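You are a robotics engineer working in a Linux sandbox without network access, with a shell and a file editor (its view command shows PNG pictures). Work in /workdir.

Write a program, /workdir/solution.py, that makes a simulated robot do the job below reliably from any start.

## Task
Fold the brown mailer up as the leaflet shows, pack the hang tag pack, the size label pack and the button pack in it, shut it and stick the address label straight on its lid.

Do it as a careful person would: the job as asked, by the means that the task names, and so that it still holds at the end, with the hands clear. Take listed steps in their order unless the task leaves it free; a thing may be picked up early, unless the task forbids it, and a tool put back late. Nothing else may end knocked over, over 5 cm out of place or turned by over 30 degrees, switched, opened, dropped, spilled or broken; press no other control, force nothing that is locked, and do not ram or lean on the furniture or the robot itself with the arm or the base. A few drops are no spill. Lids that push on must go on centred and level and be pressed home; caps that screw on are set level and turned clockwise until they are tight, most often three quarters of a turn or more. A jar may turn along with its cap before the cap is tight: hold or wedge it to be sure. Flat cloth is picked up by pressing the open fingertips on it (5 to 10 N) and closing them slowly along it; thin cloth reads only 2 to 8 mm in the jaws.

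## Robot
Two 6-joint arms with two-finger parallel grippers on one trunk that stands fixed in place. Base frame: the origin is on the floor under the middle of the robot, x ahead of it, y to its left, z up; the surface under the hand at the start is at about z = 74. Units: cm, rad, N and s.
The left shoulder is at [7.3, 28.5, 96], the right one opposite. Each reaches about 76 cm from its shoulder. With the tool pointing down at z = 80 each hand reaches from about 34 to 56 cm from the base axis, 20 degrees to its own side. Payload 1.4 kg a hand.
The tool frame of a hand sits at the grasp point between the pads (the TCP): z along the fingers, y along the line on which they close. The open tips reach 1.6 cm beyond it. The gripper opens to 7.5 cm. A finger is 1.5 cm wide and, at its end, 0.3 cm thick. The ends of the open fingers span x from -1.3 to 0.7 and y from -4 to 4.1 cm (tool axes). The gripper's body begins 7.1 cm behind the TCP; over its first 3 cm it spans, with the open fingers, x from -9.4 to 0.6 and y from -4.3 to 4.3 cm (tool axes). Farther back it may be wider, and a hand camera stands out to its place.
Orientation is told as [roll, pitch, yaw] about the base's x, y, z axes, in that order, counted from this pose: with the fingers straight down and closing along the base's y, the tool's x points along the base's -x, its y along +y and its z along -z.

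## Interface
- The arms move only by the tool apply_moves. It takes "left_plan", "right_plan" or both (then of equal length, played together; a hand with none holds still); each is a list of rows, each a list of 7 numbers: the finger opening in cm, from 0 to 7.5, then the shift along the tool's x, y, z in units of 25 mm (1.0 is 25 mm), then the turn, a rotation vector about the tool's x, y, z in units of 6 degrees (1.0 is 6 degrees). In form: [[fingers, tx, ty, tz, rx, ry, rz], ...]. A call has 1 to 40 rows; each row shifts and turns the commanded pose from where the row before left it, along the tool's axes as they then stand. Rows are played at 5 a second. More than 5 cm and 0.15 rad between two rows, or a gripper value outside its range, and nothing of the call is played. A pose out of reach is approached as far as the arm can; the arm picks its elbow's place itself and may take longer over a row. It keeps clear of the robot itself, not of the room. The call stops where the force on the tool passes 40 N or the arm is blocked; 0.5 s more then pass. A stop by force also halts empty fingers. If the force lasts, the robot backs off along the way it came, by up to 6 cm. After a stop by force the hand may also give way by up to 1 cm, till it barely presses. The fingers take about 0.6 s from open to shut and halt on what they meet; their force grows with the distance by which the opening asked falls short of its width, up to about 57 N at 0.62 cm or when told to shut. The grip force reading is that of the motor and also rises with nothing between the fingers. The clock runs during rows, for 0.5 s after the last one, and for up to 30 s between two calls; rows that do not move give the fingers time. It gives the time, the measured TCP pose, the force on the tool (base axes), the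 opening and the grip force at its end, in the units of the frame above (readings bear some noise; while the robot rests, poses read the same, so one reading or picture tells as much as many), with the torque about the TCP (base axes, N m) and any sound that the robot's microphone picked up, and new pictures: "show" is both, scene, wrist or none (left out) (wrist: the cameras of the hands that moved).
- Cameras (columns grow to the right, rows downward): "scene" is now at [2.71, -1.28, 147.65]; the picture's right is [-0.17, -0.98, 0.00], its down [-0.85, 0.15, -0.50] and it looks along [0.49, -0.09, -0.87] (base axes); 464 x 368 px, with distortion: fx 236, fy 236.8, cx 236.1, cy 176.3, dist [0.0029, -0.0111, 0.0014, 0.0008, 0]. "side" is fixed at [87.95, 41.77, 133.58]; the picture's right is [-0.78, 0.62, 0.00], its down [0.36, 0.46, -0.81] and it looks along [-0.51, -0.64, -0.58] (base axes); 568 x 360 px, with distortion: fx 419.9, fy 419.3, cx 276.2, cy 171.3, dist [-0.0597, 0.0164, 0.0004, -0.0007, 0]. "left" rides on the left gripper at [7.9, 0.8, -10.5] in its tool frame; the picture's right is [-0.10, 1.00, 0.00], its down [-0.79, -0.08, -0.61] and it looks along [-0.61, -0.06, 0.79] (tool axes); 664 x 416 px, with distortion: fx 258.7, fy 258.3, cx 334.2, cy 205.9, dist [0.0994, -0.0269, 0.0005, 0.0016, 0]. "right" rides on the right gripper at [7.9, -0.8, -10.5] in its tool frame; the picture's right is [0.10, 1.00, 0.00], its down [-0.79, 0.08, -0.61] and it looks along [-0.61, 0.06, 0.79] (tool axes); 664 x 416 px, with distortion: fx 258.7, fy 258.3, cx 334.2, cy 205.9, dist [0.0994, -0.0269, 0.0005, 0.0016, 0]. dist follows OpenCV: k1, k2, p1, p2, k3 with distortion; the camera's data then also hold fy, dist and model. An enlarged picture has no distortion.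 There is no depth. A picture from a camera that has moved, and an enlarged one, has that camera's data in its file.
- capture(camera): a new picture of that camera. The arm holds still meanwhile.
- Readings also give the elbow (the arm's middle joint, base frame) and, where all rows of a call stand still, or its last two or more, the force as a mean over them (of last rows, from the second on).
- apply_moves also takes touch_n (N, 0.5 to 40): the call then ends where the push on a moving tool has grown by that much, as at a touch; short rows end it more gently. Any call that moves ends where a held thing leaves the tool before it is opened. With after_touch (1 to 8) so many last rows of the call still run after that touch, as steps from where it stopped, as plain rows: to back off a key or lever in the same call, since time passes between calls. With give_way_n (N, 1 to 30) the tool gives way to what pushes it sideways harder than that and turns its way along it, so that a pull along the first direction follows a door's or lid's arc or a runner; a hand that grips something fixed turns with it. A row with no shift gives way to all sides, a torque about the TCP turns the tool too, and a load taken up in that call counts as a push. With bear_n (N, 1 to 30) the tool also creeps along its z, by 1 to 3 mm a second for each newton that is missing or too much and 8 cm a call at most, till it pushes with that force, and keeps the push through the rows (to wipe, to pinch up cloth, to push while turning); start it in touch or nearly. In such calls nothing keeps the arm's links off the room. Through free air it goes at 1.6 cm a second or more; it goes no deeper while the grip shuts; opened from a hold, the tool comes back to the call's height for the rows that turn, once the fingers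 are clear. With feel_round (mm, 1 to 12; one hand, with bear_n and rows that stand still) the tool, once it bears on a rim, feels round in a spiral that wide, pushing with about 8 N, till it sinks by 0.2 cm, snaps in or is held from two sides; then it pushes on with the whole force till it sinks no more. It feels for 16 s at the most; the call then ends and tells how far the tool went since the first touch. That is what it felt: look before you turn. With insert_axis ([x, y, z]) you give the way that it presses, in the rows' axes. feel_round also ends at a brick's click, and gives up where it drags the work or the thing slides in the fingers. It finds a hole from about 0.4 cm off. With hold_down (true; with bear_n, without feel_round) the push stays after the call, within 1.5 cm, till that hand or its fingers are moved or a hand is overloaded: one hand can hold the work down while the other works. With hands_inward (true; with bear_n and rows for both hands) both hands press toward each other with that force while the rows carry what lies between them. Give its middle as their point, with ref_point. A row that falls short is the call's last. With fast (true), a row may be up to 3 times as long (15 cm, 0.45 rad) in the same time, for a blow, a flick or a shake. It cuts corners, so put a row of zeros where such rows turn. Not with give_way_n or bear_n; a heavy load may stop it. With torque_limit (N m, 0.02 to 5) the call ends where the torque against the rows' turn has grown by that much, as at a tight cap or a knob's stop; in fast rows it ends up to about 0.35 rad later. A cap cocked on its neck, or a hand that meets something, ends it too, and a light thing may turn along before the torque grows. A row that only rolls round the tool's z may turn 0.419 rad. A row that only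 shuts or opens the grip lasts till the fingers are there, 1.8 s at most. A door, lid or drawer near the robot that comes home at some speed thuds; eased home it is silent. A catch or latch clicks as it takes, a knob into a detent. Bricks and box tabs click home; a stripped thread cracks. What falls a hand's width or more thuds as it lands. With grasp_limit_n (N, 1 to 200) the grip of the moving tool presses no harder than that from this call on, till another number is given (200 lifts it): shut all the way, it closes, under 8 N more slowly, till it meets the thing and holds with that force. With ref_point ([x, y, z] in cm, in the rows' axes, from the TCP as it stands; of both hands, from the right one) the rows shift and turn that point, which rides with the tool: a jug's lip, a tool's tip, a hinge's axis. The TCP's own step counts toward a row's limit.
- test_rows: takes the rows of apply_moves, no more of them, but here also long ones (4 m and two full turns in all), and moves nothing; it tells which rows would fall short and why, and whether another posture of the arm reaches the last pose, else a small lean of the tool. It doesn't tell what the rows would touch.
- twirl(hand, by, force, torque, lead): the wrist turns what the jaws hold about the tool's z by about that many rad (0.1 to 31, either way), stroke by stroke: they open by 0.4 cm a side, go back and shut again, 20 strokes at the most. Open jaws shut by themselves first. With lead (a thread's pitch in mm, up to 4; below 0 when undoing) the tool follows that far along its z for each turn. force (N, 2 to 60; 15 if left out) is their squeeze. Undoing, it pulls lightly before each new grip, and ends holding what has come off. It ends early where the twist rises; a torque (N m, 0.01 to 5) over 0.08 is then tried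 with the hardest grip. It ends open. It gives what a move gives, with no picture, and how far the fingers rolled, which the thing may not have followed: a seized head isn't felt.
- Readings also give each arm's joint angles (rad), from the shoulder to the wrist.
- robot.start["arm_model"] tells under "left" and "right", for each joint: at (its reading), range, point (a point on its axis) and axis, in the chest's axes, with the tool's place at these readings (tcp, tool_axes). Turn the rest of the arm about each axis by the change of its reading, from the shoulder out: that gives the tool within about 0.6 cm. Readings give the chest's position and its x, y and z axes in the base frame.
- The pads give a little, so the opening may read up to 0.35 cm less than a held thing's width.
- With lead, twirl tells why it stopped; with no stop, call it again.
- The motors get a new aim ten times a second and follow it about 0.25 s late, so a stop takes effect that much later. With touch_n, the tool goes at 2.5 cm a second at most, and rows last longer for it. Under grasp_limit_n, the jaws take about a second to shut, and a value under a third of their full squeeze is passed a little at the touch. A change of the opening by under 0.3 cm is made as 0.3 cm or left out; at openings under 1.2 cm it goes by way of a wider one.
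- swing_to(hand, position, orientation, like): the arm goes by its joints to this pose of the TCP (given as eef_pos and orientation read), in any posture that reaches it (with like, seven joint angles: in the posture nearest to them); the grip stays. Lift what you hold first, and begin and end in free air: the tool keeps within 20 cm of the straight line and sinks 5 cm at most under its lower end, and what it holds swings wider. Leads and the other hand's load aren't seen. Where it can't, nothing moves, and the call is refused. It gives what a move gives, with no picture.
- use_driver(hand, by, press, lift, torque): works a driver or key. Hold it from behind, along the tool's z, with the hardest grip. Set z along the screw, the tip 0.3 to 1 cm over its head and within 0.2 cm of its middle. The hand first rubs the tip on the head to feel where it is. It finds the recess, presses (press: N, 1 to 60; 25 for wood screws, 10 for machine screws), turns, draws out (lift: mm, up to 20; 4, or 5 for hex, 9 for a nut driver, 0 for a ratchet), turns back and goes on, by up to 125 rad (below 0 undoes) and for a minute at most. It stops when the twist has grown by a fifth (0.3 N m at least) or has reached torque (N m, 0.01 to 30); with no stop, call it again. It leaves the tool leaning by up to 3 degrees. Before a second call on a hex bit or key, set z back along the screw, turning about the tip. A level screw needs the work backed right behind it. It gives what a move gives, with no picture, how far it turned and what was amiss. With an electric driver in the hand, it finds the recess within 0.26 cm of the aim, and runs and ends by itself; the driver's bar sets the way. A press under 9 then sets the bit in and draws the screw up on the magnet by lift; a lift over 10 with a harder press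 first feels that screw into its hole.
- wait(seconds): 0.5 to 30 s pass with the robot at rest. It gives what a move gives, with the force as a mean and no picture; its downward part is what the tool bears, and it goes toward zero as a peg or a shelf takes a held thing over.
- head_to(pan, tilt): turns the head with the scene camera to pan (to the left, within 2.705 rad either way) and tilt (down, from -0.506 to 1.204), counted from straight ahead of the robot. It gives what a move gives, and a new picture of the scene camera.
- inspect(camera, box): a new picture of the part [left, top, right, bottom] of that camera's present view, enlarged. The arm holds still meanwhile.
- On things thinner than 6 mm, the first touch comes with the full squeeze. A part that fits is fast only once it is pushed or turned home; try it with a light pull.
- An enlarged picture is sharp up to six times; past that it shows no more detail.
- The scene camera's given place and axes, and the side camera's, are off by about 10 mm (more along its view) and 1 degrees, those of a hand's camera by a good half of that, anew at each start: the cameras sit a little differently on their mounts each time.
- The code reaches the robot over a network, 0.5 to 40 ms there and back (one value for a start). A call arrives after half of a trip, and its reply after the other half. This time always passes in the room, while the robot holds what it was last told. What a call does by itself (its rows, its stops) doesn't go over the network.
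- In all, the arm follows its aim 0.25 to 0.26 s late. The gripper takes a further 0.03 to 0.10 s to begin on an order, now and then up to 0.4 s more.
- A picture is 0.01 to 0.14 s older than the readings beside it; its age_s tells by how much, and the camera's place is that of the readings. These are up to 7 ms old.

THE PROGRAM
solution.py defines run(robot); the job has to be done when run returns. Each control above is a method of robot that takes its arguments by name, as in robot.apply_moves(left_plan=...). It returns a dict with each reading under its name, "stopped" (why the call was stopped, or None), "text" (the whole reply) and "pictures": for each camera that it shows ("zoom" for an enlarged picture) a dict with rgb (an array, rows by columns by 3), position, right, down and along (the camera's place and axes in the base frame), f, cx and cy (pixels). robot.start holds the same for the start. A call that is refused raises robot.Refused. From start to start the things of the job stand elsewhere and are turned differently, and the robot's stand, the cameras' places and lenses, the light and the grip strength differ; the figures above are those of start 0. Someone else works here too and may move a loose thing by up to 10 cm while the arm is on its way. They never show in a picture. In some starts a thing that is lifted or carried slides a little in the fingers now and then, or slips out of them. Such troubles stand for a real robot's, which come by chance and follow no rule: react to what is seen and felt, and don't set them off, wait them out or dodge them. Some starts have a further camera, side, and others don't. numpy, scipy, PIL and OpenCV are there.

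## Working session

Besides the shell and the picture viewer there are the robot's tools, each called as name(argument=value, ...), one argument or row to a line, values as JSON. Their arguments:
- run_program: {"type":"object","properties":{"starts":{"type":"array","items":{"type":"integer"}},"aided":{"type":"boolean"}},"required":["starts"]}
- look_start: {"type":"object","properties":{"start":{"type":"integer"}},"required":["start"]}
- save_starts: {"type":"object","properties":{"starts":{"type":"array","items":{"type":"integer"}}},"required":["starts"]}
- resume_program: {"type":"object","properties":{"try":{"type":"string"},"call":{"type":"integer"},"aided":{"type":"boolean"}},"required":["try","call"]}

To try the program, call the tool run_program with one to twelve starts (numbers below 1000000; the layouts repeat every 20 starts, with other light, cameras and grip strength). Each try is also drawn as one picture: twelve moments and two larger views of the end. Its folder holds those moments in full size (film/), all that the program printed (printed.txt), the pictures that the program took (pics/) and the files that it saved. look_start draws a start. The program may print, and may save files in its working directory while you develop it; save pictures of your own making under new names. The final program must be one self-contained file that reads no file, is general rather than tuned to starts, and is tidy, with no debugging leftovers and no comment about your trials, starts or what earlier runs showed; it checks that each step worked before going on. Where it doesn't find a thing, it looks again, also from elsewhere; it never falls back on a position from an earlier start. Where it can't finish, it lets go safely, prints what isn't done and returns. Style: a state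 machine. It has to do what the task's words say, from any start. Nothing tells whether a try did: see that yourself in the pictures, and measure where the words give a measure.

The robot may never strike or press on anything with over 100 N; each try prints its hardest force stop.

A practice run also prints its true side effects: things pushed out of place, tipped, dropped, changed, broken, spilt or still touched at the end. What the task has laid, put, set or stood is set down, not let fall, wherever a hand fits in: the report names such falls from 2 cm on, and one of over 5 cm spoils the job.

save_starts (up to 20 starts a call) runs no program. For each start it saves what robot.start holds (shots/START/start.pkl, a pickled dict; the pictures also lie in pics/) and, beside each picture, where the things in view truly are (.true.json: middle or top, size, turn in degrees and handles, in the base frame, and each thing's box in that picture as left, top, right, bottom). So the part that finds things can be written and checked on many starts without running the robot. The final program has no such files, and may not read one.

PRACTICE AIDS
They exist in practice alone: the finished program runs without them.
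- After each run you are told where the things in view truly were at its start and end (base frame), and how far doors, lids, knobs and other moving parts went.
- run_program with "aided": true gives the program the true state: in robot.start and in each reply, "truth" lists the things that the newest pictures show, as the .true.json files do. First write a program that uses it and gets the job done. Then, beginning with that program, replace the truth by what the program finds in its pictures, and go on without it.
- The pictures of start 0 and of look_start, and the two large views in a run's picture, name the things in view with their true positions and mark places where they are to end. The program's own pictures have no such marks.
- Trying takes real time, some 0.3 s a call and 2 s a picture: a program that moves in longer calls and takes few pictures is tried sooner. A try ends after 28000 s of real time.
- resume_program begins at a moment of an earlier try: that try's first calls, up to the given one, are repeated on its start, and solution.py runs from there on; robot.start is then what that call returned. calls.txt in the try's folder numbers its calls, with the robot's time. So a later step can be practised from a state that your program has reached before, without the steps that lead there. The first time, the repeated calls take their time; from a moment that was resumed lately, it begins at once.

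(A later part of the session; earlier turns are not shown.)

```bash
cd /workdir && cat p1_core.py
```

```text
"""Fold a roll-end mailer, put three packs in it, shut it and stick the address label on its lid.

Lengths are in cm and angles in degrees, except for joint angles and rotation vectors (rad).
The mailer's own frame has its origin on the table under the middle of the base, u towards the
back wall, v to the left and z up.
"""
import re
from collections import Counter
from enum import Enum
from itertools import product
from typing import NamedTuple

import cv2
import numpy as np
from scipy.spatial import cKDTree
from scipy.spatial.transform import Rotation

TABLE = 74.0
PLATFORM_FRONT, PLATFORM_TOP = 15.5, 86.3        # the robot's own shoulder platform
SIDE = {"left": 1, "right": -1}
OTHER = {"left": "right", "right": "left"}
TIP = np.array([0.0, 0.0, 1.6])          # middle of the fingers' ends, in the tool frame
CORNER = np.array([0.6, 0.0, 1.6])       # their corner on the camera's side, where the fingers are straight
PALM = np.array([0.65, 0.0, -6.2])
UP = np.array([0.0, 0.0, 1.0])
FREE = np.zeros(3)


class Trouble(Exception):
    """A step did not work."""


# ---------------------------------------------------------------- geometry

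def vec(*x):
    return np.array(x, float)


def unit(v):
    return np.asarray(v, float) / np.linalg.norm(v)


def rot(w):
    return cv2.Rodrigues(np.asarray(w, float))[0]


def rotvec(R):
    return Rotation.from_matrix(R).as_rotvec()


def cos_sin(deg):
    return np.cos(np.radians(deg)), np.sin(np.radians(deg))


def wrap(deg, period=360.0):
    return (deg + period / 2) % period - period / 2


def yawed(deg):
    return rot(vec(0, 0, np.radians(deg)))


def ahead(deg):
    """Leans a downward tool so that its tip leads towards +x."""
    return rot(vec(0, -np.radians(deg), 0))


def leftward(deg):
    """Leans a downward tool so that its tip leads towards +y."""
    return rot(vec(np.radians(deg), 0, 0))


def down(camera):
    """The tool pointing down, with its camera side facing this compass direction."""
    return yawed(camera) @ np.diag([1.0, -1.0, -1.0])


def tool(h, forward, inward, camera):
    """A tool attitude told for the left hand and mirrored for the right one; inward leans the tip towards the other hand."""
    return ahead(forward) @ leftward(-SIDE[h] * inward) @ down(SIDE[h] * camera)


def block(centre, yaw, size, spacing=np.inf):
    """The corners of an upright block, or a grid of points that fills it."""
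    grid = np.meshgrid(*[np.linspace(-s / 2, s / 2, int(s / spacing) + 2) for s in size])
    return centre + np.stack(grid, -1).reshape(-1, 3) @ yawed(yaw).T


def slopes(f, x, step):
    """A function's value and its derivatives, by central differences."""
    return f(x), np.stack([(f(x + d) - f(x - d)) / (2 * d.sum()) for d in np.diag(step)], 1)


def robust_fit(linearised, start, spread, scales, noise=0.4):
    """Gauss-Newton with a shrinking outlier scale and a Gaussian prior round the start."""
    x = np.array(start, float)
    prior = np.diag(1 / np.asarray(spread, float) ** 2)
    for scale in scales:
        e, J = linearised(x)
        w = 1 / (1 + (e / scale) ** 2) ** 2 / max(noise, 2 * scale) ** 2
        x -= np.linalg.solve(J.T @ (J * w[:, None]) + prior, J.T @ (w * e) + prior @ (x - start))
    return x


def through_pose(residual, pose_of, x):
    """Linearises a residual that depends on x only by way of a camera pose."""
    p, R = pose_of(x)
    e, by_pose = slopes(lambda d: residual(p + d[:3], rot(d[3:]) @ R), np.zeros(6), [0.06] * 3 + [0.002] * 3)
    moved = [pose_of(x + d) for d in np.eye(len(x)) * 1e-4]
    return e, by_pose @ np.array([np.r_[p1 - p, (R1 @ R.T)[[2, 0, 1], [1, 2, 0]]] for p1, R1 in moved]).T / 1e-4


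# ---------------------------------------------------------------- arms

class Arm:
    """One arm's kinematics, with the errors between its motors' readings and its true pose.

    errors: six joint offsets, sag of elbow and wrist, scale of two wrist joints, a shift and a tilt
    of the whole arm, and the shift and turn of the hand camera on its mount.
    """
    JOINTS = [0, 1, 3, 4, 5, 6]
    STIFFNESS = vec(7000, 7500, 7500, 1400, 1100, 1100)      # N cm / rad
    SPREAD = np.r_[np.radians([1.5, 1.0, 1.0, 3.5, 3.5, 3.5, 0.12, 0.25, 0.5, 0.4]), [3.0] * 3, np.radians([1.0] * 2),
                   [0.5] * 3, np.radians([1.2] * 3)]
    USUAL = np.r_[np.radians([0, 0, 0, 0, 0, 0, 0.45, -0.25]), np.zeros(13)]
    # Spheres (x, y, z, radius) that cover a finger, tip first, and the rest of the hand.
    FINGER = np.array([(0, 0.1, 1.1, 0.55), (-0.7, 0.3, -0.4, 1.1), (-0.3, 0.8, -2.5, 1.0), (-2.8, 0.8, -2.5, 1.1),
                       (-0.5, 1.4, -5.3, 1.4), (-4.2, 1.4, -5.2, 1.5), (-8, 1.4, -6.4, 1.5)])
    HAND = np.array([(-1, 3, -8, 1.8), (-1, -3, -8, 1.8), (-7.6, 3, -8, 1.8), (-7.6, -3, -8, 1.8), (-4.4, 0, -9.5, 3.1),
                     (-4.4, 0, -13, 3.1), (-4.4, 0, -16.6, 3.6), (-8.3, 0, -10, 1.5), (8.6, 0, -11.6, 2.1), (4, 0, -11.8, 0.8)])

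    def __init__(self, model, chest):
        self.zero = vec(*model["at"])[self.JOINTS]
        self.limits = np.array(model["range"], float)[self.JOINTS]
        self.points = np.array(model["point"], float)[self.JOINTS] + chest
        self.axes = np.array([unit(model["axis"][j]) for j in self.JOINTS])
        self.tcp = vec(*model["tcp"]) + chest
        self.tool = Rotation.from_matrix(np.array(model["tool_axes"]).T).as_matrix()
        self.errors = np.zeros(len(self.SPREAD))

    def chain(self, q):
        """Tool place and axes, and each joint's point and axis, for an arm without errors."""
        R, t, points, axes = np.eye(3), np.zeros(3), [], []
        for point, axis, angle in zip(self.points, self.axes, q - self.zero):
            points.append(R @ point + t)
            axes.append(R @ axis)
            R = R @ rot(axis * angle)
            t = points[-1] - R @ point
        return R @ self.tcp + t, R @ self.tool, np.array(points), np.array(axes)

    def bend(self, q, errors):
        """What the true joint angles have over the motors' ones."""
        p, R, points, axes = self.chain(q)
        masses = np.array([(points[2] + points[3]) / 2, points[3], points[4], p + R @ vec(-4, 0, -11)])
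        load = [np.cross(masses[j - 2:] - points[j], -UP) @ axes[j] @ vec(0.1, 0.04, 0.04, 0.08)[j - 2:] for j in (2, 3)]
        wrist = errors[7] * load[1] + errors[8] * (q[3] - 0.6)
        return errors[:6] + vec(0, 0, errors[6] * load[0], wrist, errors[9] * (q[4] - 1.57), 0)

    def true_chain(self, q, errors):
        p, R, points, axes = self.chain(q + self.bend(q, errors) if errors.any() else q)
        tilt = rot(np.r_[errors[13:15], 0])
        shift = errors[10:13] + self.points[0] - tilt @ self.points[0]
        return tilt @ p + shift, tilt @ R, points @ tilt.T + shift, axes @ tilt.T

    def true_pose(self, q, errors=None):
        return self.true_chain(q, self.errors if errors is None else errors)[:2]

    def spheres(self, q, g, tips=True, errors=None):
        """Centres and radii of spheres that cover the hand and the forearm."""
        p, R, points, axes = self.true_chain(q, self.errors if errors is None else errors)
        finger = self.FINGER[0 if tips else 3:] + (0, g / 2, 0, 0)
        hand = np.vstack([self.HAND, finger, finger * (1, -1, 1, 1)])
        motor = p + R @ self.HAND[6, :3] - 6.5 * axes[4]
        forearm = np.linspace(points[3], points[2], 5)
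        return np.vstack([p + hand[:, :3] @ R.T, motor, forearm]), np.r_[hand[:, 3], 3.6, 4.6, [3.8] * 4]

    def platform_room(self, q):
        """How far the robot reckons an aim to be from its own platform; it holds back one that comes within a centimetre."""
        centres, radii = self.spheres(q, 7.5, errors=0 * self.errors)
        return (np.maximum(centres[:, 0] - PLATFORM_FRONT, centres[:, 2] - PLATFORM_TOP) - radii).min()

    def give_per_newton(self, q, part=TIP):
        """How far each joint's aim has to lead for a force at a part of the tool."""
        p, R, points, axes = self.chain(q)
        return np.cross(axes, p + R @ part - points) / self.STIFFNESS[:, None]

    def solve(self, p, R, seed, errors=None):
        """Motor angles that put the true tool at a pose, and by how far they miss it (cm)."""
        best = None
        for q in (seed, vec(*seed[:3], 0.5, 1.57, 1.2), vec(*seed[:3], 0.5, 1.57, -1.2)):
            for _ in range(40):
                here, turned, points, axes = self.true_chain(q, self.errors if errors is None else errors)
                miss = np.r_[p - here, 20 * rotvec(R @ turned.T)]
                if np.linalg.norm(miss) < 0.005:
                    return q, 0.0
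                J = np.r_[np.cross(axes, here - points).T, 20 * axes.T]
                dq = np.linalg.solve(J.T @ J + np.eye(6), J.T @ miss)
                q = np.clip(q + dq / max(1, np.abs(dq).max() / 0.4), *self.limits.T)
            if best is None or np.linalg.norm(miss) < best[1] - 0.1:
                best = q, np.linalg.norm(miss)
        return best


class Stop(NamedTuple):
    """A true tool pose with the fingers' opening and the force (N) that a part of it is to exert there. None keeps either."""
    p: np.ndarray
    R: np.ndarray
    g: float = None
    push: np.ndarray = FREE
    part: np.ndarray = TIP


class Hands:
    """Moves both tools through stops. The joints are springs: aim = where a hand should be + give, which makes its push."""

    def __init__(self, robot):
        self.robot, self.last = robot, robot.start
        self.arm = {h: Arm(robot.start["arm_model"][h], vec(*robot.start["chest position"])) for h in SIDE}
        self.opening = {h: min(7.5, self.last[h + "_grip_width"]) for h in SIDE}
        self.want, self.give, self.sent, self.clicks, self.moved_last = {}, {}, {}, 0, "right"
        for h in SIDE:
            self.resync(h)

    def resync(self, h):
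        self.want[h], self.give[h], self.sent[h] = self.joints(h), np.zeros(6), self.reading(h)

    def settle(self, h):
        """Counts on from where the hand has got to, under the strain that it now has."""
        q = self.joints(h)
        self.want[h], self.give[h] = q, self.want[h] + self.give[h] - q

    def joints(self, h):
        """The motors' angles, taken from the pose reading, which has less noise than theirs."""
        arm, read = self.arm[h], vec(*self.last[h + "_joint angles"])[Arm.JOINTS]
        q, miss = arm.solve(*self.reading(h), read, 0 * arm.errors)
        return q if miss < 0.05 else read

    def reading(self, h):
        turn = Rotation.from_euler("xyz", self.last[h + "_orientation"]).as_matrix()
        return vec(*self.last[h + "_eef_pos"]), turn @ down(180)

    def pose(self, h):
        return self.arm[h].true_pose(self.joints(h))

    def goal(self, h):
        return self.arm[h].true_pose(self.want[h])

    def width(self, h):
        return self.last[h + "_grip_width"]

    def force(self, h):
        """The force that the tip exerts, by how far the joints give."""
        q = self.joints(h)
        return np.linalg.lstsq(self.arm[h].give_per_newton(q), self.want[h] + self.give[h] - q, rcond=None)[0]

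    def leeway(self, h, stop, margin=0.05):
        """How much nearer to the platform a stop might be; far below zero if the joints, less a margin, do not reach it."""
        arm = self.arm[h]
        q, miss = arm.solve(stop.p, stop.R, self.want[h])
        if miss > 0.05 or np.abs(arm.limits - q[:, None]).min() < margin:
            return -100.0
        return arm.platform_room(q + arm.give_per_newton(q, stop.part) @ stop.push) - 1

    def reaches(self, h, stop, margin=0.05):
        return self.leeway(h, stop, margin) > 0

    def solve(self, h, p, R, seed):
        q, miss = self.arm[h].solve(p, R, seed)
        if miss > 1.0:
            raise Trouble(f"the {h} hand does not reach {np.round(p, 1)}")
        return q

    def move(self, step=2.0, turn=7.0, show="none", options=None, **ways):
        """Straight lines from stop to stop; both hands' lists are played side by side."""
        ways = {h: way if isinstance(way, list) else [way] for h, way in ways.items()}
        tracks = {h: [(self.want[h], self.give[h], self.opening[h])] for h in ways}
        for stops in zip(*ways.values()):
            legs, count = {}, 1
            for h, (p, R, g, push, part) in zip(ways, stops):
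                q, give, opening = tracks[h][-1]
                p0, R0 = self.arm[h].true_pose(q)
                more = 0 * give if push is None else self.arm[h].give_per_newton(self.arm[h].solve(p, R, q)[0], part) @ push - give
                legs[h] = p0, R0, p - p0, rotvec(R0.T @ R), give, more, opening if g is None else g
                need = max(np.linalg.norm(p - p0) / step, np.degrees(np.linalg.norm(legs[h][3])) / turn, abs(more).max() / 0.03)
                count = max(count, int(np.ceil(need - 0.05)))
            for h, (p0, R0, shift, swing, give, more, g) in legs.items():
                for k in np.arange(1, count + 1) / count:
                    tracks[h].append((self.solve(h, p0 + k * shift, R0 @ rot(k * swing), tracks[h][-1][0]), give + k * more, g))
        return self.play(tracks, show, options)

    def swing(self, h, route, g):
        """Goes through free air by the joints, from one set of motor angles to the next."""
        self.play({h: [(self.want[h], self.give[h], g)] + [(q, np.zeros(6), g) for q in route]})
        self.anchor(h)

    def anchor(self, h):
        """Tells the robot a free hand's aim in absolute terms, since it shifts the aim of a hand that was held back."""
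        p, R = self.arm[h].chain(self.want[h])[:2]
        try:
            self.last = self.robot.swing_to(hand=h, position=p.tolist(), like=np.insert(self.want[h], 2, 0).tolist(),
                                            orientation=Rotation.from_matrix(R @ down(180).T).as_euler("xyz").tolist())
        except self.robot.Refused:
            return
        self.sent[h] = p, R
        if self.last["stopped"]:
            self.resync(h)

    def play(self, tracks, show="none", options=None):
        """Has lists of (motor angles, give, opening) played. Card slipping past a finger ends a call; then it goes on."""
        self.moved_last = next(iter(tracks))
        while True:
            aims = {h: (self.want[h], self.give[h], self.opening[h]) for h in SIDE}
            rows, legs = self.rows(tracks)
            for i in range(0, len(legs), 40):
                plans = {h + "_plan": rows[h][i:i + 40] for h in rows}
                self.last = self.robot.apply_moves(show=show if i + 40 >= len(legs) else "none", **plans, **(options or {}))
                self.clicks += self.last["text"].count("click")
                if self.last["stopped"]:
                    break
            else:
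                return self.last
            for h in SIDE:
                self.resync(h)
            if "left the tool" not in self.last["stopped"]:
                raise Trouble(self.last["stopped"])
            reached = legs[i + int(re.search(r"row (\d+)", self.last["stopped"])[1]) - 1]
            left = legs[-1] + 1 - reached
            tracks = {h: [(self.want[h], self.give[h], 0)] + (tracks[h][reached:] if h in tracks else [aims[h]] * left) for h in SIDE}

    def rows(self, tracks):
        """The rows for each hand, and for each row the point of the tracks that it heads for."""
        rows, owners = {h: [] for h in tracks}, []
        for i in range(1, len(next(iter(tracks.values())))):
            count = 1
            while True:
                legs = {h: self.leg(h, track[i - 1], track[i], count) for h, track in tracks.items()}
                if all(np.linalg.norm(row[1:4]) < 1.7 and np.linalg.norm(row[4:]) < 1.4 for leg, _ in legs.values() for row in leg):
                    break
                count += 1
            owners += [i] * count
            for h, (leg, end) in legs.items():
                rows[h] += leg
                self.sent[h], (self.want[h], self.give[h], self.opening[h]) = end, tracks[h][i]
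        return rows, owners

    def leg(self, h, start, end, count):
        rows, (p0, R0) = [], self.sent[h]
        q0, q1 = start[0] + start[1], end[0] + end[1]
        for k in np.arange(1, count + 1) / count:
            p, R = self.arm[h].chain(q0 + k * (q1 - q0))[:2]
            rows.append(np.r_[end[2], R0.T @ (p - p0) / 2.5, np.degrees(rotvec(R0.T @ R)) / 6].tolist())
            p0, R0 = p, R
        return rows, (p0, R0)

    def rest(self, h, g=None, rows=2, show="none", options=None):
        """Stands still, to work the fingers or to let the arm settle."""
        return self.play({h: [(self.want[h], self.give[h], self.opening[h] if g is None else g)] * (rows + 1)}, show, options)
```

```bash
cd /workdir && cat p3_bench.py
```

```text
# ---------------------------------------------------------------- the bench

PARKED = {h: Stop(vec(25, 31 * s, TABLE + 26), down(180)) for h, s in SIDE.items()}
LOOKOUT = {h: Stop(vec(29, 20 * s - 4, TABLE + 24), yawed(-58 * s) @ ahead(28) @ down(180), 7.5) for h, s in SIDE.items()}
PACK_LOOKS = [Stop(vec(x, y, TABLE + 24), ahead(lean) @ down(180), 7.5) for x, y, lean in ((27, -28, 0), (36, -24, 25), (30, -6, 15))]
LABEL_LOOKS = [Stop(vec(x, y, TABLE + 22), ahead(20) @ down(180), 7.5) for x, y in ((38, 24), (30, 14))]
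IN_SIDE_WALL = {"front ear": 89.5, "back ear": 89.5, "outer": 89.5, "top": 82, "inner": 98}
# Looks at the flat blank that calibrate the left hand: tip x, y, z from the blank, lean ahead, lean inward, camera side.
CALIBRATION_LOOKS = [
    (-4, -2, 14, 15, 45, 240), (0, 4, 16, -20, 45, 240), (-6, -3, 10, 0, -5, 220), (0, 4, 10, 35, -15, 220),
    (0, 9, 12, 5, 45, 150), (-4, 6, 13, 40, 20, 130), (-7, 6, 13, 15, -10, 90), (10, 7, 11, 35, 15, 70),
    (3, 9, 15, 35, 10, 60), (-1, 9, 13, 0, 30, 50)]


def blank_gap(pose, points):
    """The least distance from the flat blank at (x, y, yaw) to these points."""
    local = (points - vec(*pose[:2], 0)) @ yawed(pose[2])
    return sample(OUTLINE, (local[:, :2] + GRID_ORIGIN) * GRID).min() if len(points) else np.inf


class Bench:
    """What is known of the things on the table, how they are found, and how the hands get about among them."""

    def __init__(self, robot):
        self.robot = robot
        self.hands = Hands(robot)
        self.white, self.mount, self.head_errors = {}, {}, np.zeros(6)
        self.centre, self.yaw = None, 0.0                # the mailer's frame
        self.folds = {name: 0.0 for name in PANELS}
        self.last_seen = None                            # both, as the last look found them
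        self.packs = {}                                  # those on the table, by name: (centre, yaw)
        self.label = None                                # on the feeder: (centre, direction from the free end to the far one)
        self.held = {}                                   # by hand: a thing's name, and the stop at which it was taken
        self.holder = None                               # the hand that stays on the box while the other one works
        self.table_front, self.wall, self.leaflet = 0.0, -100.0, np.zeros((0, 3))

    # ---- frames

    def world(self, point):
        return self.centre + np.asarray(point, float) @ yawed(self.yaw).T

    def local(self, point):
        return (point - self.centre) @ yawed(self.yaw)

    def at(self, point, R, g=None, part=TIP, push=FREE):
        """The stop that puts a part of the tool at a point, all in the mailer's frame."""
        B = yawed(self.yaw)
        return Stop(self.world(point) - B @ R @ part, B @ R, g, B @ push, part)

    def where(self, h, part=TIP):
        p, R = self.hands.pose(h)
        return self.local(p + R @ part)

    def frame(self, panel, folds):
        """A panel's turn and shift from the flat blank, with some creases at other angles than now."""
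        return panel_frames({**self.folds, **folds})[panel]

    def work_place(self):
        """Where the hands reach every fold (x, y, yaw), as near as feeder, leaflet and the table's edges allow."""
        if self.folds["back"] > 30:
            return vec(40.5, max(-4.5, self.wall + 37.5), 0)
        fixed = np.vstack([self.feeder_points(), self.leaflet])
        places = [vec(x, y, 0) for x in np.arange(max(31, self.table_front + 7), 42, 0.5) for y in np.arange(max(-9, self.wall + 37), 0, 0.5)]
        return min(places, key=lambda p: np.hypot(p[0] - 36, p[1] + 4) + 10 * max(0, 1.2 - blank_gap(p, fixed)))

    def off_place(self):
        """By how many times its tolerance the mailer is off the work place."""
        off = vec(*self.centre[:2], wrap(self.yaw)) - self.work_place()
        return np.abs(off / (1.0, 1.0, 2.5)).max()

    # ---- getting about

    def feeder_points(self):
        if self.label is None:
            return np.zeros((0, 3))
        centre, yaw = self.label
        feeder = block(centre + yawed(yaw) @ vec(FEEDER_BEHIND, 0, -FEEDER[2] / 2), yaw, FEEDER, 1.5)
        return np.vstack([feeder, block(centre, yaw, LABEL, 1.5)])

    def pack_points(self, but=None):
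        return np.vstack([np.zeros((0, 3))] + [block(*place, PACKS[name].size, 1.2) for name, place in self.packs.items() if name != but])

    def obstacles(self, but=None):
        frames = panel_frames(self.folds)
        mailer = [self.world(points @ frames[name][0].T + frames[name][1]) for name, points in PANEL_POINTS.items() if name != but]
        return cKDTree(np.vstack(mailer + [self.feeder_points(), self.pack_points(but)]))

    def clearance(self, h, postures, g, obstacles, tips=True, load=0.0):
        """The least room that a hand has in these postures; load is the radius of what it holds."""
        hands, least = self.hands, np.inf
        others, their_radii = hands.arm[OTHER[h]].spheres(hands.want[OTHER[h]], hands.opening[OTHER[h]])
        for q in postures:
            centres, radii = hands.arm[h].spheres(q, g, tips)
            if load:
                centres, radii = np.vstack([centres, hands.arm[h].true_pose(q)[0]]), np.r_[radii, load]
            x, y, z = centres.T
            gaps = [z - TABLE + 0.5, y - self.wall - 1, np.maximum(x - PLATFORM_FRONT, z - PLATFORM_TOP), obstacles.query(centres)[0] - 0.3,
                    (np.linalg.norm(centres[:, None] - others, axis=2) - their_radii).min(1) - 1]
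            least = min(least, (np.min(gaps, 0) - radii).min())
        return least

    def room_at(self, h, stops, obstacles, tips=False):
        """The least room that a hand has at these stops, or far below zero where it doesn't reach one."""
        hands, least = self.hands, np.inf
        for stop in stops:
            if (least := min(least, hands.leeway(h, stop, 0.1))) < -3:
                return least
        return min(least, self.clearance(h, [hands.solve(h, stop.p, stop.R, hands.want[h]) for stop in stops], stops[0].g, obstacles, tips))

    def travel(self, h, stop, load=0.0):
        """Takes a hand through free air to a stop, by the simplest way that has room."""
        hands, arm, obstacles = self.hands, self.hands.arm[h], self.obstacles()
        g = hands.opening[h] if stop.g is None else stop.g
        start, end = hands.want[h], hands.solve(h, stop.p, stop.R, hands.want[h])
        if np.abs(end - start).max() < 0.01 and g == hands.opening[h]:
            return

        def shifted(q, *shift):
            p, R = arm.true_pose(q)
            return arm.solve(p + shift, R, q)[0]

        def routes():
            yield [end]
            aside = hands.solve(h, *PARKED[h][:2], start)
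            for up, back, out in ((5, 0, 0), (10, 3, 0), (6, 6, 0), (6, 2, 8), (16, 5, 0), (10, 8, 10)):
                first, last = (shifted(q, -back, out * SIDE[h], up) for q in (start, end))
                yield from ([first, end], [last, end], [first, last, end], [first, aside, last, end])

        def room(route):
            legs = [np.linspace(a, b, int(np.abs(b - a).max() / 0.1) + 3)[1:] for a, b in zip([start] + route, route)]
            return self.clearance(h, np.vstack(legs), max(g, hands.width(h)), obstacles, load=load)

        enough, best = min(2.0, room([start]) - 0.2, self.clearance(h, [end], max(g, hands.width(h)), obstacles, load=load) - 0.2), None
        for route in routes():
            found = room(route)
            if best is None or found > best[0] + 0.1:
                best = found, route
            if found >= enough:
                break
        hands.swing(h, best[1], g)
        if np.linalg.norm(hands.pose(h)[0] - stop.p) > 2.5:
            hands.resync(h)
            raise Trouble(f"the {h} hand was held back on its way")

    def move(self, h, stops, **how):
        return self.hands.move(**{h: stops}, **how)

    def park(self):
        for h in SIDE:
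            self.travel(h, PARKED[h])

    # ---- looking

    def head_view(self, picture):
        view = View(picture, self.white.get("scene"))
        self.white["scene"] = view.white
        view.p, view.R = head_pose(view, self.head_errors)
        return view

    def overview(self):
        self.hands.last = self.robot.head_to(pan=0.0, tilt=1.05)
        return self.head_view(self.hands.last["pictures"]["scene"])

    def close_up(self, overview, points, border=4):
        pixels = overview.pixels(np.asarray(points))
        low, high = pixels.min(0) - border, pixels.max(0) + border
        half = max((high - low) / overview.size).clip(1 / 6, 1) * overview.size / 2
        middle = np.clip((low + high) / 2, half, overview.size - half)
        box = [int(x) for x in np.r_[middle - half, middle + half]]
        return self.head_view(self.robot.inspect(camera="scene", box=box)["pictures"]["zoom"])

    def hand_view(self, h):
        self.hands.last = self.hands.rest(h, rows=1, show="wrist")
        view, (p, R) = View(self.hands.last["pictures"][h], self.white[h]), self.hands.pose(h)
        place, axes = mounted(self.mount[h], self.hands.arm[h].errors)
        view.p, view.R = p + R @ place, R @ axes
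        return view

    def find_blank(self, with_head=False):
        overview = self.overview()
        self.centre, self.yaw, share = search_blank(overview)
        if share < 0.5:
            raise Trouble("the flat mailer is not in view")
        view = self.close_up(overview, self.world([(u, v, 0) for *_, outline in PANELS.values() for u, v in outline]))
        self.centre, self.yaw, errors, share = fit_blank(view, self.centre, self.yaw, with_head)
        self.head_errors += errors
        return share

    def calibrate_hand(self, h):
        """Fits an arm's errors to what its camera sees of the flat blank; gives the share of the rim that fits."""
        hands, shots = self.hands, []
        middle = np.clip(self.centre, (35, -6, TABLE), (41, 1, TABLE))
        stops = [Stop(middle + vec(x, y * SIDE[h], z) - tool(h, *lean) @ TIP, tool(h, *lean), 7.5) for x, y, z, *lean in CALIBRATION_LOOKS]
        for stop in stops + [LOOKOUT[h]]:
            self.travel(h, stop)
            shots.append((hands.rest(h, show="wrist")["pictures"][h], hands.joints(h)))
        self.white[h] = np.median([View(picture).white for picture, _ in shots], 0)
        shots = [(View(picture, self.white[h]), q) for picture, q in shots]
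        p, R = hands.reading(h)
        self.mount[h] = R.T @ (shots[-1][0].p - p), R.T @ shots[-1][0].R
        hands.arm[h].errors, share = fit_arm(hands.arm[h], shots, self.mount[h], hands.width(h), self.centre, self.yaw)
        self.travel(h, PARKED[h])
        return share

    def find_bounds(self):
        """The table's front edge, the wall at its right edge and the foot of the leaflet."""
        self.table_front, self.wall, self.leaflet = table_bounds(self.overview())

    def spot(self, search, fit, h=None):
        """The first of a search's finds that an exact fit bears out, in the view of a hand or in close-ups from the head."""
        view = self.hand_view(h) if h else self.overview()
        for rough in search(view):
            if found := fit(view if h else self.close_up(view, block(*rough, (14, 14, 2))), *rough):
                return found

    def find_packs(self, names):
        """Looks for these packs with the head, and for those that it misses with the right hand's camera."""
        self.park()
        self.packs = {name: place for name, place in self.packs.items() if name not in names}
        for stop in [None] + PACK_LOOKS:
            for name in [name for name in names if name not in self.packs]:
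                if stop:
                    self.travel("right", stop)
                if found := self.spot(lambda view: search_pack(view, name), lambda view, *rough: fit_pack(view, name, *rough), stop and "right"):
                    self.packs[name] = found

    def find_label(self):
        """Looks for the label on its feeder with the head, and if need be with the left hand's camera."""
        self.park()
        for stop in [None] + LABEL_LOOKS:
            if stop:
                self.travel("left", stop)
            if found := self.spot(search_label, fit_label, stop and "left"):
                self.label = found
                return
        raise Trouble("the label is not in view")

    def locked(self, h):
        return self.folds[h + " outer"] > 80 and self.folds[h + " top"] + self.folds[h + " inner"] > 160

    def loose_creases(self):
        """All creases but those that a finished side wall holds."""
        fixed = [name for h in SIDE if self.locked(h) for name in ("front", "back", *(f"{h} {part}" for part in IN_SIDE_WALL))]
        return [name for name in NAMES if name not in fixed]

    def look(self, *changed):
        """Measures the mailer's place and creases with the head and the free hands; the changed creases may stand at any angle.

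        Gives the head's view.
        """
        free = [h for h in SIDE if h != self.holder]
        for h in free:
            self.travel(h, LOOKOUT[h]._replace(g=None if h in self.held else 7.5))
        guesses = [np.r_[self.centre[:2], self.yaw, [self.folds[name] for name in NAMES]]]
        if self.last_seen is not None and abs(self.last_seen - guesses[0]).max() > 5:
            guesses.append(self.last_seen)
        overview = self.overview()
        extent = np.vstack([Shape(x).corners for x in guesses + [shift_mailer(CardView(overview), guesses[0])]])
        views = [self.close_up(overview, extent, 10)] + [self.hand_view(h) for h in free]
        uncovered = 0.8 if self.holder else 1.0
        x, share = track_mailer(views, guesses, changed)
        if share < 0.8 * uncovered:
            x, share = max((x, share), track_mailer(views, guesses, [*changed, *self.loose_creases()]), key=lambda fit: fit[1])
        if share < 0.55 * uncovered:
            raise Trouble("the mailer is not clearly seen")
        self.last_seen, self.centre, self.yaw, self.folds = x, vec(*x[:2], TABLE), x[2], dict(zip(NAMES, x[3:]))
        for h in filter(self.locked, SIDE):
            self.folds.update({f"{h} {part}": angle for part, angle in IN_SIDE_WALL.items()}, front=89)
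        return views[0]
```

```bash
cd /workdir && cat p4_fold.py
```

```text
# ---------------------------------------------------------------- folding

def moment(stiffness, angle, rest=-np.inf):
    """What a crease holds against being bent to an angle (N cm): it is a spring until it yields."""
    return stiffness * np.clip(angle - rest, 0, 0.4 * angle + 9.6)


def sprung_back(angle):
    """Where a crease comes to rest after it was bent to an angle."""
    return 0.6 * (angle - 16)


def landing(stop):
    """The stops that bring a hand down slowly, since a bump counts as a high force."""
    hovering = [stop._replace(p=stop.p + up * UP, push=FREE) for up in (1.2, 0.8, 0.5, 0.25, 0)]
    return hovering + [stop._replace(push=share * stop.push) for share in (0.15, 0.35, 1)]


class Folder(Bench):
    """The hands' work on the mailer. Each step leaves in self.folds what it expects the creases to be."""

    # ---- holding and letting go

    def press_on(self, h, spot, R, force):
        self.travel(h, self.at((*spot, 5), R, 0, CORNER))
        self.move(h, landing(self.at((*spot, CARD), R, 0, CORNER, -force * UP)))

    def lift_off(self, h, up=8):
        p, R = self.hands.goal(h)
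        self.move(h, [Stop(p, R), Stop(p + up * UP, R)])

    def pinch_wall(self, h, force=10):
        """Takes a finished side wall between the fingers and presses it on the table."""
        def astride(z, g, n=0):
            return self.at((1 - 0.7 * (z - 3), 8.5 * SIDE[h], z), ahead(35) @ down(180), g, TIP, -n * UP)

        self.travel(h, astride(10, 3.5))
        self.move(h, astride(3, 3.5))
        self.hands.rest(h, 0)
        self.move(h, astride(3, 0, force))

    def let_go(self, h, back=9):
        hands = self.hands
        p, R = hands.pose(h)
        self.move(h, Stop(p, R))
        hands.rest(h, min(7.5, max(3.0, hands.width(h) + 1)), options=dict(grasp_limit_n=200))
        while back > 1 and not hands.reaches(h, Stop(p - back * R[:, 2], R)):
            back -= 1
        self.move(h, Stop(p - back * R[:, 2], R))

    def press_ridge(self, h):
        """Holds the box down with the fingertips astride the outer corner of a side wall."""
        s, R = SIDE[h], tool(h, 8, 55, 180)
        upper = vec(0, np.sign(R[2, 1]) * 0.65, 1.6)
        stops = [self.at((-1, s * (8.25 + out), WALL_TOP + up), R, 1.3, upper, n * vec(0, -0.12 * s, -1))
                 for up, out, n in ((4, 4, 0), (0.5, 2, 0), (0.4, -0.2, 0), (0, -0.2, 3), (0, 0, 16))]
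        self.travel(h, stops[0])
        self.move(h, stops[1:])

    # ---- flaps that lie on the table

    def stroke(self, h, flap, choices, out, length, angle, most_lean):
        """One fingertip stands on the card behind a crease. The other closes on the flap's edge and takes it up as the hand leans back.

        choices are pairs of a point on the crease and a tool attitude, the squarest first, which a flat flap needs.
        Gives the angle at which the flap is to come to rest.
        """
        hands, out, obstacles = self.hands, vec(*out, 0), self.obstacles(but=flap)
        axis, press = np.cross(out, UP), -13 * UP
        reach, height = length * vec(*cos_sin(angle))

        def heel(g):
            return vec(0.6, -np.sign(R[:, 1] @ out) * g / 2, 1.6)

        def stand(lean, g, push=FREE, up=0.0, asked=None):
            return self.at(foot + up * UP, rot(axis * np.radians(lean)) @ R, asked or g, heel(g), push)

        def footing():
            return vec(*self.where(h, heel(hands.width(h)))[:2], CARD)

        def by_leaning(base, asked):
            stops = []
            for lean in np.r_[1, np.linspace(0, most_lean, most_lean // 8 + 2)[1:]]:
                c, s = cos_sin(lean)
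                stops.append(stand(lean, base * c + np.sqrt(max(1, length ** 2 - (base * s + height) ** 2)), press - 2 * out, asked=asked))
            return stops, lean, angle + lean

        def by_closing(base):
            top = min(most_lean, 45, np.degrees(np.arcsin(min(1, (length - 1.5) / max(base, 0.1)))))
            peak, stops = min(168, 90 + top + np.degrees(np.arcsin(min(1, base * cos_sin(top)[0] / length)))), []
            for a in np.linspace(angle, peak, int(abs(peak - angle) / 8) + 2):
                lean = np.interp(a, [angle, 130, 150, 170], [0, top, top, top - 15 * (base > length - 0.3)])
                c, s = cos_sin(a - lean)
                span = base * cos_sin(lean)[0] + length * c if c > 0 else base * cos_sin(a)[1] / s
                stops.append(stand(lean, np.clip(span + 0.25, 1.25, 7.5), press - 3 * out * (a > 90)))
            return stops, lean, peak

        leans, behind = range(most_lean, 24, -5), min(7.1 - reach, length + 0.3)
        plans = list(product(choices, leans[:-1])) if angle < 5 else [(choice, lean) for lean in leans for choice in choices]
        for needed, (choice, most_lean) in product((0.2, -1), plans):
            crease, R = vec(*choice[0], CARD), choice[1]
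            foot = crease - behind * out
            stops, lean, _ = by_leaning(behind, 7.5) if angle < 31 else by_closing(behind)
            if self.room_at(h, [stand(lean, 7.5, press), stand(-4, 7.5, press - 3 * out)] + stops[::-2], obstacles) > needed:
                break
        else:
            raise Trouble(f"there is no room to raise the {flap} flap")
        self.travel(h, stand(-4, 7.5, up=height + 3))
        self.move(h, landing(stand(-4, 7.5, press - 3 * out)) + [stand(-3, 7.5, press - 3 * out)] * 2)
        foot = footing()
        behind = (crease - foot) @ out
        asked = behind + reach - 1.8
        if angle < 31:
            self.move(h, [stand(a, 7.1, press - 3 * out, asked=asked) for a in np.linspace(-3, -1.5, 6)], options=dict(grasp_limit_n=7))
            foot = footing()
            if angle > 12 and hands.width(h) < asked + 0.6:
                angle = max(31, np.degrees(np.arccos(np.clip((hands.width(h) - behind) / length, 0, 1))))
        stops, lean, peak = by_leaning(hands.width(h) - reach, asked) if angle < 31 else by_closing(behind)
        self.move(h, stops + stops[-1:] * 2, turn=8.2, options=dict(grasp_limit_n=7 if angle < 31 else 16))
        foot = footing()
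        self.move(h, [stand(lean, g, press) for g in np.linspace(hands.width(h), 7.5, 4)[[1, 2, 3, 3]]], options=dict(grasp_limit_n=200))
        foot = footing()
        self.move(h, [stand(lean, 7.5), stand(lean, 7.5, up=1.5), stand(lean / 2, 7.5, up=length + 2.5)], turn=8.2)
        return max(angle, sprung_back(peak))

    def crease_inner_wall(self, h):
        s, top = SIDE[h], self.folds[h + " top"]
        choices = [((-1, 15.45 * s), ahead(forward) @ down(180)) for forward in (8, 2, 15)]
        self.folds[h + " inner"] = self.stroke(h, h + " inner", choices, (0, s), 6.3, top + self.folds[h + " inner"], 55) - top

    def fold_back_ear(self, side):
        name, s = side + " back ear", SIDE[side]
        choices = [((8.3, 8.5 * s), ahead(forward) @ down(180)) for forward in (5, 10, 15, 22)]
        self.folds[name] = self.stroke("right", name, choices, (0, s), 5.15, self.folds[name], 50 if self.folds[name] < 31 else 40)

    def raise_front(self):
        choices = [((-5.67, v), leftward(skew) @ down(270)) for skew in (4, 12, 25) for v in (-3.5, 3.5)]
        self.folds["front"] = self.stroke("right", "front", choices, (-1, 0), 6.18, self.folds["front"], 50)

    # ---- flaps that stand

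    def set_front(self):
        """Pushes the front wall over with the back of a shut finger until its ears give, so that it stays upright."""
        def pushing(angle, load, off=(0, 0, 0)):
            Q, t = self.frame("front", {"front": angle})
            outward, normal = -Q[:, 0], Q[:, 2]
            R = ahead(np.interp(angle, [75, 115], [20, 38])) @ leftward(10) @ down(270)
            s = np.sign(R[:, 1] @ (normal - outward))
            flank = R @ vec(0, -s * 0.19, 0.98)
            flank = unit(flank * (1, 0, 1))
            tip = Q @ vec(-11.85, -4, 0) + t + 1.2 * (flank if flank @ normal < 0 else -outward)
            return self.at(tip + off, R, 0, vec(0, s * 0.22, 1.6), load * moment(0.374, angle) / (5 if angle > 70 else 6.18) * normal)

        start = self.folds["front"]
        self.press_on("left", (3, 6), tool("left", 20, 30, 130), 15)
        self.travel("right", pushing(start, 0, (-2, 0, 4)))
        self.move("right", [pushing(start, 0, (back, 0, 0)) for back in (-1.5, -0.7, 0)]
                  + [pushing(a, 1) for a in (72, 80, 90, 100, 110, 118, 124, 128, 131, 133) if a > start])
        for loads in ((1.2, 1.4, 1.7, 2), (2.3, 2.6, 2.9, 3.2, 3.2, 3.2)):
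            self.move("right", [pushing(133 + 3.5 * load, load) for load in loads])
        self.move("right", [pushing(*x) for x in ((138, 2), (133, 1), (120, 0.7), (100, 0.4), (80, 0), (70, 0), (70, 0, (0, 0, 5)))])
        self.folds.update({"front": 84, "left front ear": -8, "right front ear": -8})
        self.lift_off("left")

    def fold_front_ear(self, h):
        """Pinches the ear from above and turns it right round."""
        hands, s, name = self.hands, SIDE[h], h + " front ear"

        def pinching(angle, g=None, up=0.0):
            Q, t = self.frame(name, {name: angle})
            z, x = Q[:, 0], -s * Q[:, 1]
            return self.at(Q @ vec(-9.07 - up, 12.2 * s, CARD / 2) + t, np.c_[x, np.cross(z, x), z], g, CORNER)

        self.press_on(OTHER[h], (1, -13 * s), tool(OTHER[h], 10, 25, 180), 15)
        start = first = self.folds[name]
        while first < start + 45 and not hands.reaches(h, pinching(first), 0.04):
            first += 2
        R = pinching(first).R
        above, astride = (Stop(stop.p + (stop.R - R) @ CORNER, R, 4) for stop in (pinching(start, up=6), pinching(start)))
        self.travel(h, above)
        self.move(h, [astride, pinching(first, 3), pinching(first + 3, 0)])
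        hands.rest(h, 0)
        self.move(h, [pinching(a) for a in [*np.arange(first + 10, 166, 12), 166, 166, *np.linspace(166, 88, 7)]])
        hands.rest(h, 2.5, rows=1)
        self.move(h, pinching(88, 2.5, 7))
        self.folds[name] = 86
        self.lift_off(OTHER[h])

    def crease_outer_wall(self, h):
        """Pinches the raised inner wall and takes the outer wall up by it."""
        hands, s = self.hands, SIDE[h]
        start, top, rest = self.folds[h + " outer"], self.folds[h + " top"], self.folds[h + " inner"]
        steep = max(top + rest, 55 - start)

        def pinching(outer, inner, g=None, up=0.0, load=0):
            folds = {h + " outer": outer, h + " inner": inner - top}
            (Q, t), R = self.frame(h + " inner", folds), leftward(-s * (90 - outer - inner)) @ ahead(15) @ down(180)
            push = load * moment(0.255, outer, start) / 6.5 * self.frame(h + " outer", folds)[0][:, 2]
            return self.at(Q @ vec(0, 19.4 * s, CARD / 2) + t - up * R[:, 2], R, g, CORNER, push)

        self.press_on(OTHER[h], (0, -3 * s), tool(OTHER[h], 10, 32, 180), 15)
        stop, R = pinching(start, top + rest), pinching(start, steep).R
        astride = Stop(stop.p + (stop.R - R) @ CORNER, R, 4)
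        self.travel(h, Stop(astride.p - 5 * R[:, 2], R, 4))
        self.move(h, [astride, pinching(start, steep, 3), pinching(start, steep, 0)])
        hands.rest(h, 0)
        self.move(h, [pinching(a, np.interp(a, [40, 90], [steep, 25]), load=1) for a in [*np.arange(start + 10, 90, 10), 90, 90]])
        self.move(h, [pinching(*x) for x in ((75, 28), (60, 32), (46, 36))])
        hands.rest(h, 3, rows=1)
        self.move(h, pinching(46, 36, 3, 7))
        self.folds[h + " outer"] = 42
        self.lift_off(OTHER[h])

    def hold_back_up(self):
        """Cranks the back wall up by its ears, hand over hand; the left hand then keeps it up and the box down.

        While both hands have an ear they take the mailer farther out, where the side walls can be pressed.
        """
        hands = self.hands

        def take_ear(h):
            name = h + " back ear"
            riding = self.frame(name, {name: 90})[0].T @ ahead(3) @ down(180)

            def pinching(angle, g=None, back=0.0, press=0.0, ear=self.folds[name]):
                Q, t = self.frame(name, {"back": angle, name: ear})
                return self.at(Q @ (vec(8.45, 11.15 * SIDE[h], CARD / 2) - back * riding[:, 2]) + t, Q @ riding, g, TIP, -press * UP)

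            self.travel(h, pinching(self.folds["back"], 4, 7))
            self.move(h, pinching(self.folds["back"], 4))
            hands.rest(h, 0, rows=1)
            return pinching

        right = None
        if self.folds["back"] < 36:
            right = take_ear("right")
            self.move("right", [right(a, press=1.5) for a in np.linspace(self.folds["back"], 46, 7)])
            self.folds["back"] = 46
        left = take_ear("left")
        if right:
            self.centre, self.yaw = vec(*self.work_place()[:2] - (1, 0), TABLE), 0.0
            hands.move(step=1, turn=3, left=[left(46, press=1)] * 2, right=[right(46, press=1)] * 2)
            self.move("right", right(46, 0))
            hands.rest("right", 3, rows=1)
            self.move("right", right(46, 3, 8))
            self.travel("right", PARKED["right"])
        held = left(86, press=8, ear=90)
        tip, edge = yawed(self.yaw) @ leftward(2.5) @ yawed(-self.yaw), self.world((0, 8.83, 0.1))
        self.move("left", [left(a, press=2) for a in np.linspace(self.folds["back"], 86, 7)]
                  + [held, held._replace(p=edge + tip @ (held.p - edge), R=tip @ held.R)])
        self.folds["back"] = 86

    def roll_wall(self, h):
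        """One fingertip rolls the inner wall over the ears while the other backs the outer wall; then the palm presses the tabs home."""
        hands, s, forward = self.hands, SIDE[h], ahead(46) @ down(180)
        outer0, top0, inner0 = (self.folds[f"{h} {name}"] for name in ("outer", "top", "inner"))

        def rolling(outer, top, inner, radius, gap=0.2, off=0.0, load=1):
            outer, top, inner = max(outer, outer0), max(top, top0), max(inner, inner0)
            folds = {h + " outer": outer, h + " top": top, h + " inner": inner}
            (Q, t), (P, c) = self.frame(h + " inner", folds), self.frame(h + " outer", folds)
            lead = Q @ vec(2.7, s * (15.81 + radius), 0) + t
            across = lead - (P @ vec(2.7, s * 13.13, -gap) + c)
            lean = np.clip(np.degrees(np.arctan2(across[2], -s * across[1])), 0, np.interp(outer, [45, 85], [38, 56]))
            g = np.clip(np.hypot(across[1], max(across[2], 0)), 1.3, 5)
            on_inner = moment(0.24, inner, inner0 - 3) / radius
            on_outer = max(0, 0.255 * (outer - outer0) - on_inner * (radius + 7 * cos_sin(top + inner)[0])) / 4.3 * (outer > 85)
            push = load * (on_inner * Q[:, 2] + on_outer * P[:, 2])
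            push[0] = 0.2 * abs(push[1])
            return self.at(lead - off * Q[:, 2], leftward(-s * lean) @ forward, g, vec(0.3, -s * g / 2, 1.6), push)

        def astride(z, g, force=0, v=8.5, u=2.7):
            return self.at((u, s * v, z), forward, g, TIP, -force * UP)._replace(part=PALM)

        clear = rolling(0, 0, 0, 2.4, off=2.8, load=0)
        self.travel(h, clear._replace(p=clear.p + yawed(self.yaw) @ vec(-3, 3 * s, 7)))
        self.move(h, [clear._replace(p=clear.p + yawed(self.yaw) @ vec(-2, 2.5 * s, 1)), clear, rolling(0, 0, 0, 2.4, load=0)])
        self.move(h, [rolling(*x) for x in ((55, 3, inner0 + 3, 2.4), (70, 6, inner0 + 10, 2.5), (85, 8, 60, 2.6), (88, 10, 74, 2.7), (89, 12, 88, 2.8))])
        self.move(h, [rolling(*x, gap=0.1) for x in ((89, 12, 105, 2.9), (89, 12, 122, 3), (89, 20, 132, 3.2))])
        self.move(h, [astride(z, g, n, 9.1 - g / 2) for z, g, n in ((3.6, 2, 0), (3.1, 1.6, 0), (2.7, 1.3, 0), (2.2, 1.3, 8))])
        self.move(h, [astride(1.9, 1.3, 12)] * 2)
        self.folds.update({h + " outer": 90, h + " top": 85, h + " inner": 95})
        self.seat_tabs(h)
        p, R = hands.pose(h)
        self.move(h, [Stop(p, R, 1.3, -3 * UP, PALM), astride(2.7, 1.3)], options=dict(grasp_limit_n=200))
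        self.move(h, [astride(2.7, 3)] * 2 + [astride(10, 3, u=-4.3)])

    def seat_tabs(self, h):
        """With the palm on the wall's top, the fingers bring the tabs over their slots and let them be pressed in, until they click."""
        hands = self.hands

        def press(force, g, limit):
            self.move(h, [Stop(*hands.pose(h), g, -force * UP, PALM)] * 3, options=dict(grasp_limit_n=limit))

        hands.clicks = 0
        press(24, 1.3, 200)
        for force in (27, 29, 32, 32):
            if hands.clicks >= 2:
                break
            for step in ((10, 1.3, 200), (10, 0, 25), (force, 0, 25), (force, 1.3, 200)):
                press(*step)
        press(27, 1.3, 200)

    # ---- the lid

    def crease_wings(self):
        """Both hands pinch the lid's wings and turn them in, one after the other."""
        c, s = cos_sin(48)

        def pinching(h, angle, g=None, back=0.0, turn=0.0):
            z, x = vec(-c, -SIDE[h] * s, 0), vec(-s, SIDE[h] * c, 0)
            Q, t = self.frame(h + " wing", {h + " wing": angle})
            R = Q @ leftward(SIDE[h] * turn) @ np.c_[x, np.cross(z, x), z]
            return self.at(Q @ (vec(19.37, SIDE[h] * 11.56, CARD / 2) - back * z) + t, R, g)

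        def both(angles, *how):
            self.hands.move(**{h: [pinching(h, a, *how) for a in angles[h]] for h in SIDE})

        start, rest = {h: self.folds[h + " wing"] for h in SIDE}, sprung_back(120)
        for h in SIDE:
            self.travel(h, pinching(h, start[h], 4, 5, 12))
        both({h: [start[h]] for h in SIDE}, 4)
        both({h: [start[h]] * 4 for h in SIDE}, 0)
        both({"left": np.linspace(start["left"], 90, 11).clip(None, 30), "right": np.linspace(start["right"], 132, 11).clip(None, 120)})
        both({"left": [30] * 6, "right": np.linspace(120, 50, 6)})
        both({"left": np.linspace(36, 132, 9).clip(None, 120), "right": [50] * 9})
        both({"left": np.linspace(120, rest, 5), "right": np.linspace(50, rest, 5)})
        both({h: [rest] * 2 for h in SIDE}, 2.5)
        both({h: [rest] for h in SIDE}, 2.5, 6)
        self.folds.update({h + " wing": rest for h in SIDE})

    def flatten_wings(self):
        """With one finger behind the lid, each hand wipes its wing round and pinches it flat, so that it stays square."""
        Q, t = self.frame("lid", {"back": 88})

        def wiping(h, angle, slack, load=1.0, out=0.0, up=0.0, radius=4.2):
            rest = self.folds[h + " wing"]
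            c, s = cos_sin(rest if angle is None else angle)
            depth = radius * s - CARD / 2 * c + CARD / 2
            g = np.clip(depth + slack, 0, 7.5)
            point = Q @ vec(18.97 + up, SIDE[h] * (7.66 + radius * c + CARD / 2 * s + out), depth - max(g, 0.6) / 2) + t
            push = load * moment(0.22, angle or 0, rest) / radius * s
            return self.at(point, tool(h, 5 + 2 * up, 55, 90), g, vec(-0.55, 0, 1.6), vec(0, -SIDE[h] * push, 0))

        def both(steps, **how):
            self.hands.move(**{h: [wiping(h, *step) for step in steps] for h in SIDE}, **how)

        for h in SIDE:
            self.travel(h, wiping(h, None, 2.5, 0, 5, 4))
        both([(None, 2.5, 0, 2.5), (None, 2.5, 0)])
        both([step for step in ((75, 2.3), (90, 2), (105, 1.8), (118, 1.5), (130, 1.1), (140, 0.7)) if step[0] > self.folds["left wing"]])
        both([(150, 0.3, 0.7), (160, 0, 0.3), (170, -2, 0)], options=dict(grasp_limit_n=15))
        both([(172, -2, 0)] * 6)
        both([(164, 0.3, 0), (152, 0.6, 0.3), (138, 0.9, 0.3), (125, 1.2, 0, 0, 0, 5), (115, 1.2, 0, 1, 0, 6.6)], options=dict(grasp_limit_n=200))
        both([(90, 1.2, 0, 3, 0, 6.2), (90, 1.2, 0, 6, 3, 6.2)])
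        self.folds.update({h + " wing": 90 for h in SIDE})

    def crease_tuck(self):
        """Pinches the tuck flap from above and bends it forward."""
        hands, lid0, tuck0 = self.hands, self.folds["lid"], self.folds["tuck"]

        def pinching(lid, tuck, lean, g=0.0, off=-CARD / 2, up=0.0):
            Q, t = self.frame("tuck", {"lid": lid, "tuck": max(tuck, tuck0)})
            R = ahead(lean) @ down(270)
            return self.at(Q @ vec(26.85 + up, 0, -off) + t, R, g, vec(0, np.sign(R[0, 1]) * g / 2, 1.6))

        top = 85
        while top > 60 and not hands.reaches("right", pinching(-15, top, top - 15), 0.06):
            top -= 3
        self.press_ridge("left")
        self.travel("right", pinching(lid0, 0, 35, 4, 2, 4))
        self.move("right", [pinching(lid0, *x) for x in ((0, 30, 4, 1.8), (8, 28, 2.5, 0.6), (16, 26, 1.2, 0.2), (25, 25))])
        hands.rest("right", 0)
        bends = (-5, 36), (-9, 47), (-13, 58), (-15, top), (-15, top), (-9, 55), (-3, 45), (0, 36)
        self.move("right", [pinching(lid, tuck, lid + tuck) for lid, tuck in bends])
        self.move("right", [pinching(0, 36, 36, 4, 1.85, up) for up in (0, 0, 3)])
        self.folds["tuck"] = 33
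        self.lift_off("left")

    def shut_lid(self):
        """The front fingertip curls the tuck flap in and draws the lid down; the rear one lands on the lid and presses it home."""
        g, radius, v = 5.4, 3.7, 1.5
        lid0, tuck0 = self.folds["lid"], self.folds["tuck"]
        rear = vec(0, np.sign(down(270)[0, 1]) * g / 2, 1.6)

        def touches(lid, tuck, clear=0.0, off=0.0, up=0.0):
            """Where the front fingertip is on the flap, and how far from its crease the rear one is on the lid."""
            folds = {"back": 90, "lid": lid, "tuck": tuck}
            (Q, t), (L, e) = self.frame("tuck", folds), self.frame("lid", folds)
            front = Q @ vec(22.95 + radius + up, v, -off) + t
            along, _, depth = L.T @ (front - e)
            along -= np.sqrt(max(0, g * g - (depth + clear) ** 2))
            return front, L @ vec(along, v, -clear) + e, along - 11.97, Q, L

        def curling(lid, tuck, clear=0.0, lean=None, load=1, off=0.0, up=0.0):
            front, back, lever, Q, L = touches(lid, tuck, clear, off, up)
            (c, s), on_tuck = cos_sin(tuck), moment(0.33, tuck, tuck0) / radius
            lacking = moment(0.65, lid, lid0) - on_tuck * (radius + 11 * c)
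            push = on_tuck * Q[:, 2] + (lacking / max(11 * s, 5) * Q[:, 0] if clear else lacking / lever * L[:, 2])
            lean = np.degrees(np.arctan2(*(back - front)[[2, 0]])) if lean is None else lean
            return self.at(front, ahead(lean) @ down(270), g, rear * (1, -1, 1), load * push)

        def pressing(lid, load=1.0, lean=-4, off=0.0):
            lever, (L, e) = touches(69, 111)[2], self.frame("lid", {"back": 90, "lid": lid})
            return self.at(L @ vec(11.97 + lever, v, -off) + e, ahead(lean) @ down(270), g, rear, load * moment(0.65, lid, lid0) / lever * L[:, 2])

        self.press_ridge("left")
        self.travel("right", curling(lid0, tuck0, 1, 30, 0, 2, 2.5))
        self.move("right", [curling(lid0, tuck0, 1, 28, 0, 1.5), curling(lid0, tuck0, 1, 24, 0, 0.2)])
        self.move("right", [curling(max(lid, lid0), max(tuck, tuck0 + more), 1, lean) for lid, tuck, more, lean in ((14, 45, 8, 20), (28, 55, 14, 16), (36, 65, 18, 14))])
        self.move("right", [curling(*x) for x in ((40, 80, 1.2), (42, 92, 1), (43, 102, 0.7), (45, 107), (45, 108), (45, 108))])
        self.move("right", [curling(*x) for x in ((52, 114), (58, 114), (58, 114), (64, 113), (69, 111), (69, 111))])
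        self.move("right", [pressing(*x) for x in ((71, 1, 20), (73, 1, 8), (75,), (82, 1.5), (82, 1.5), (89, 1.8), (89, 1.8), (92, 2.7), (92, 2.7), (92, 2.7))])
        self.move("right", [pressing(90, 0), pressing(88, 0, off=3), pressing(88, 0, off=8)])
        self.folds.update({"lid": 91, "tuck": 88})
        self.lift_off("left")
```

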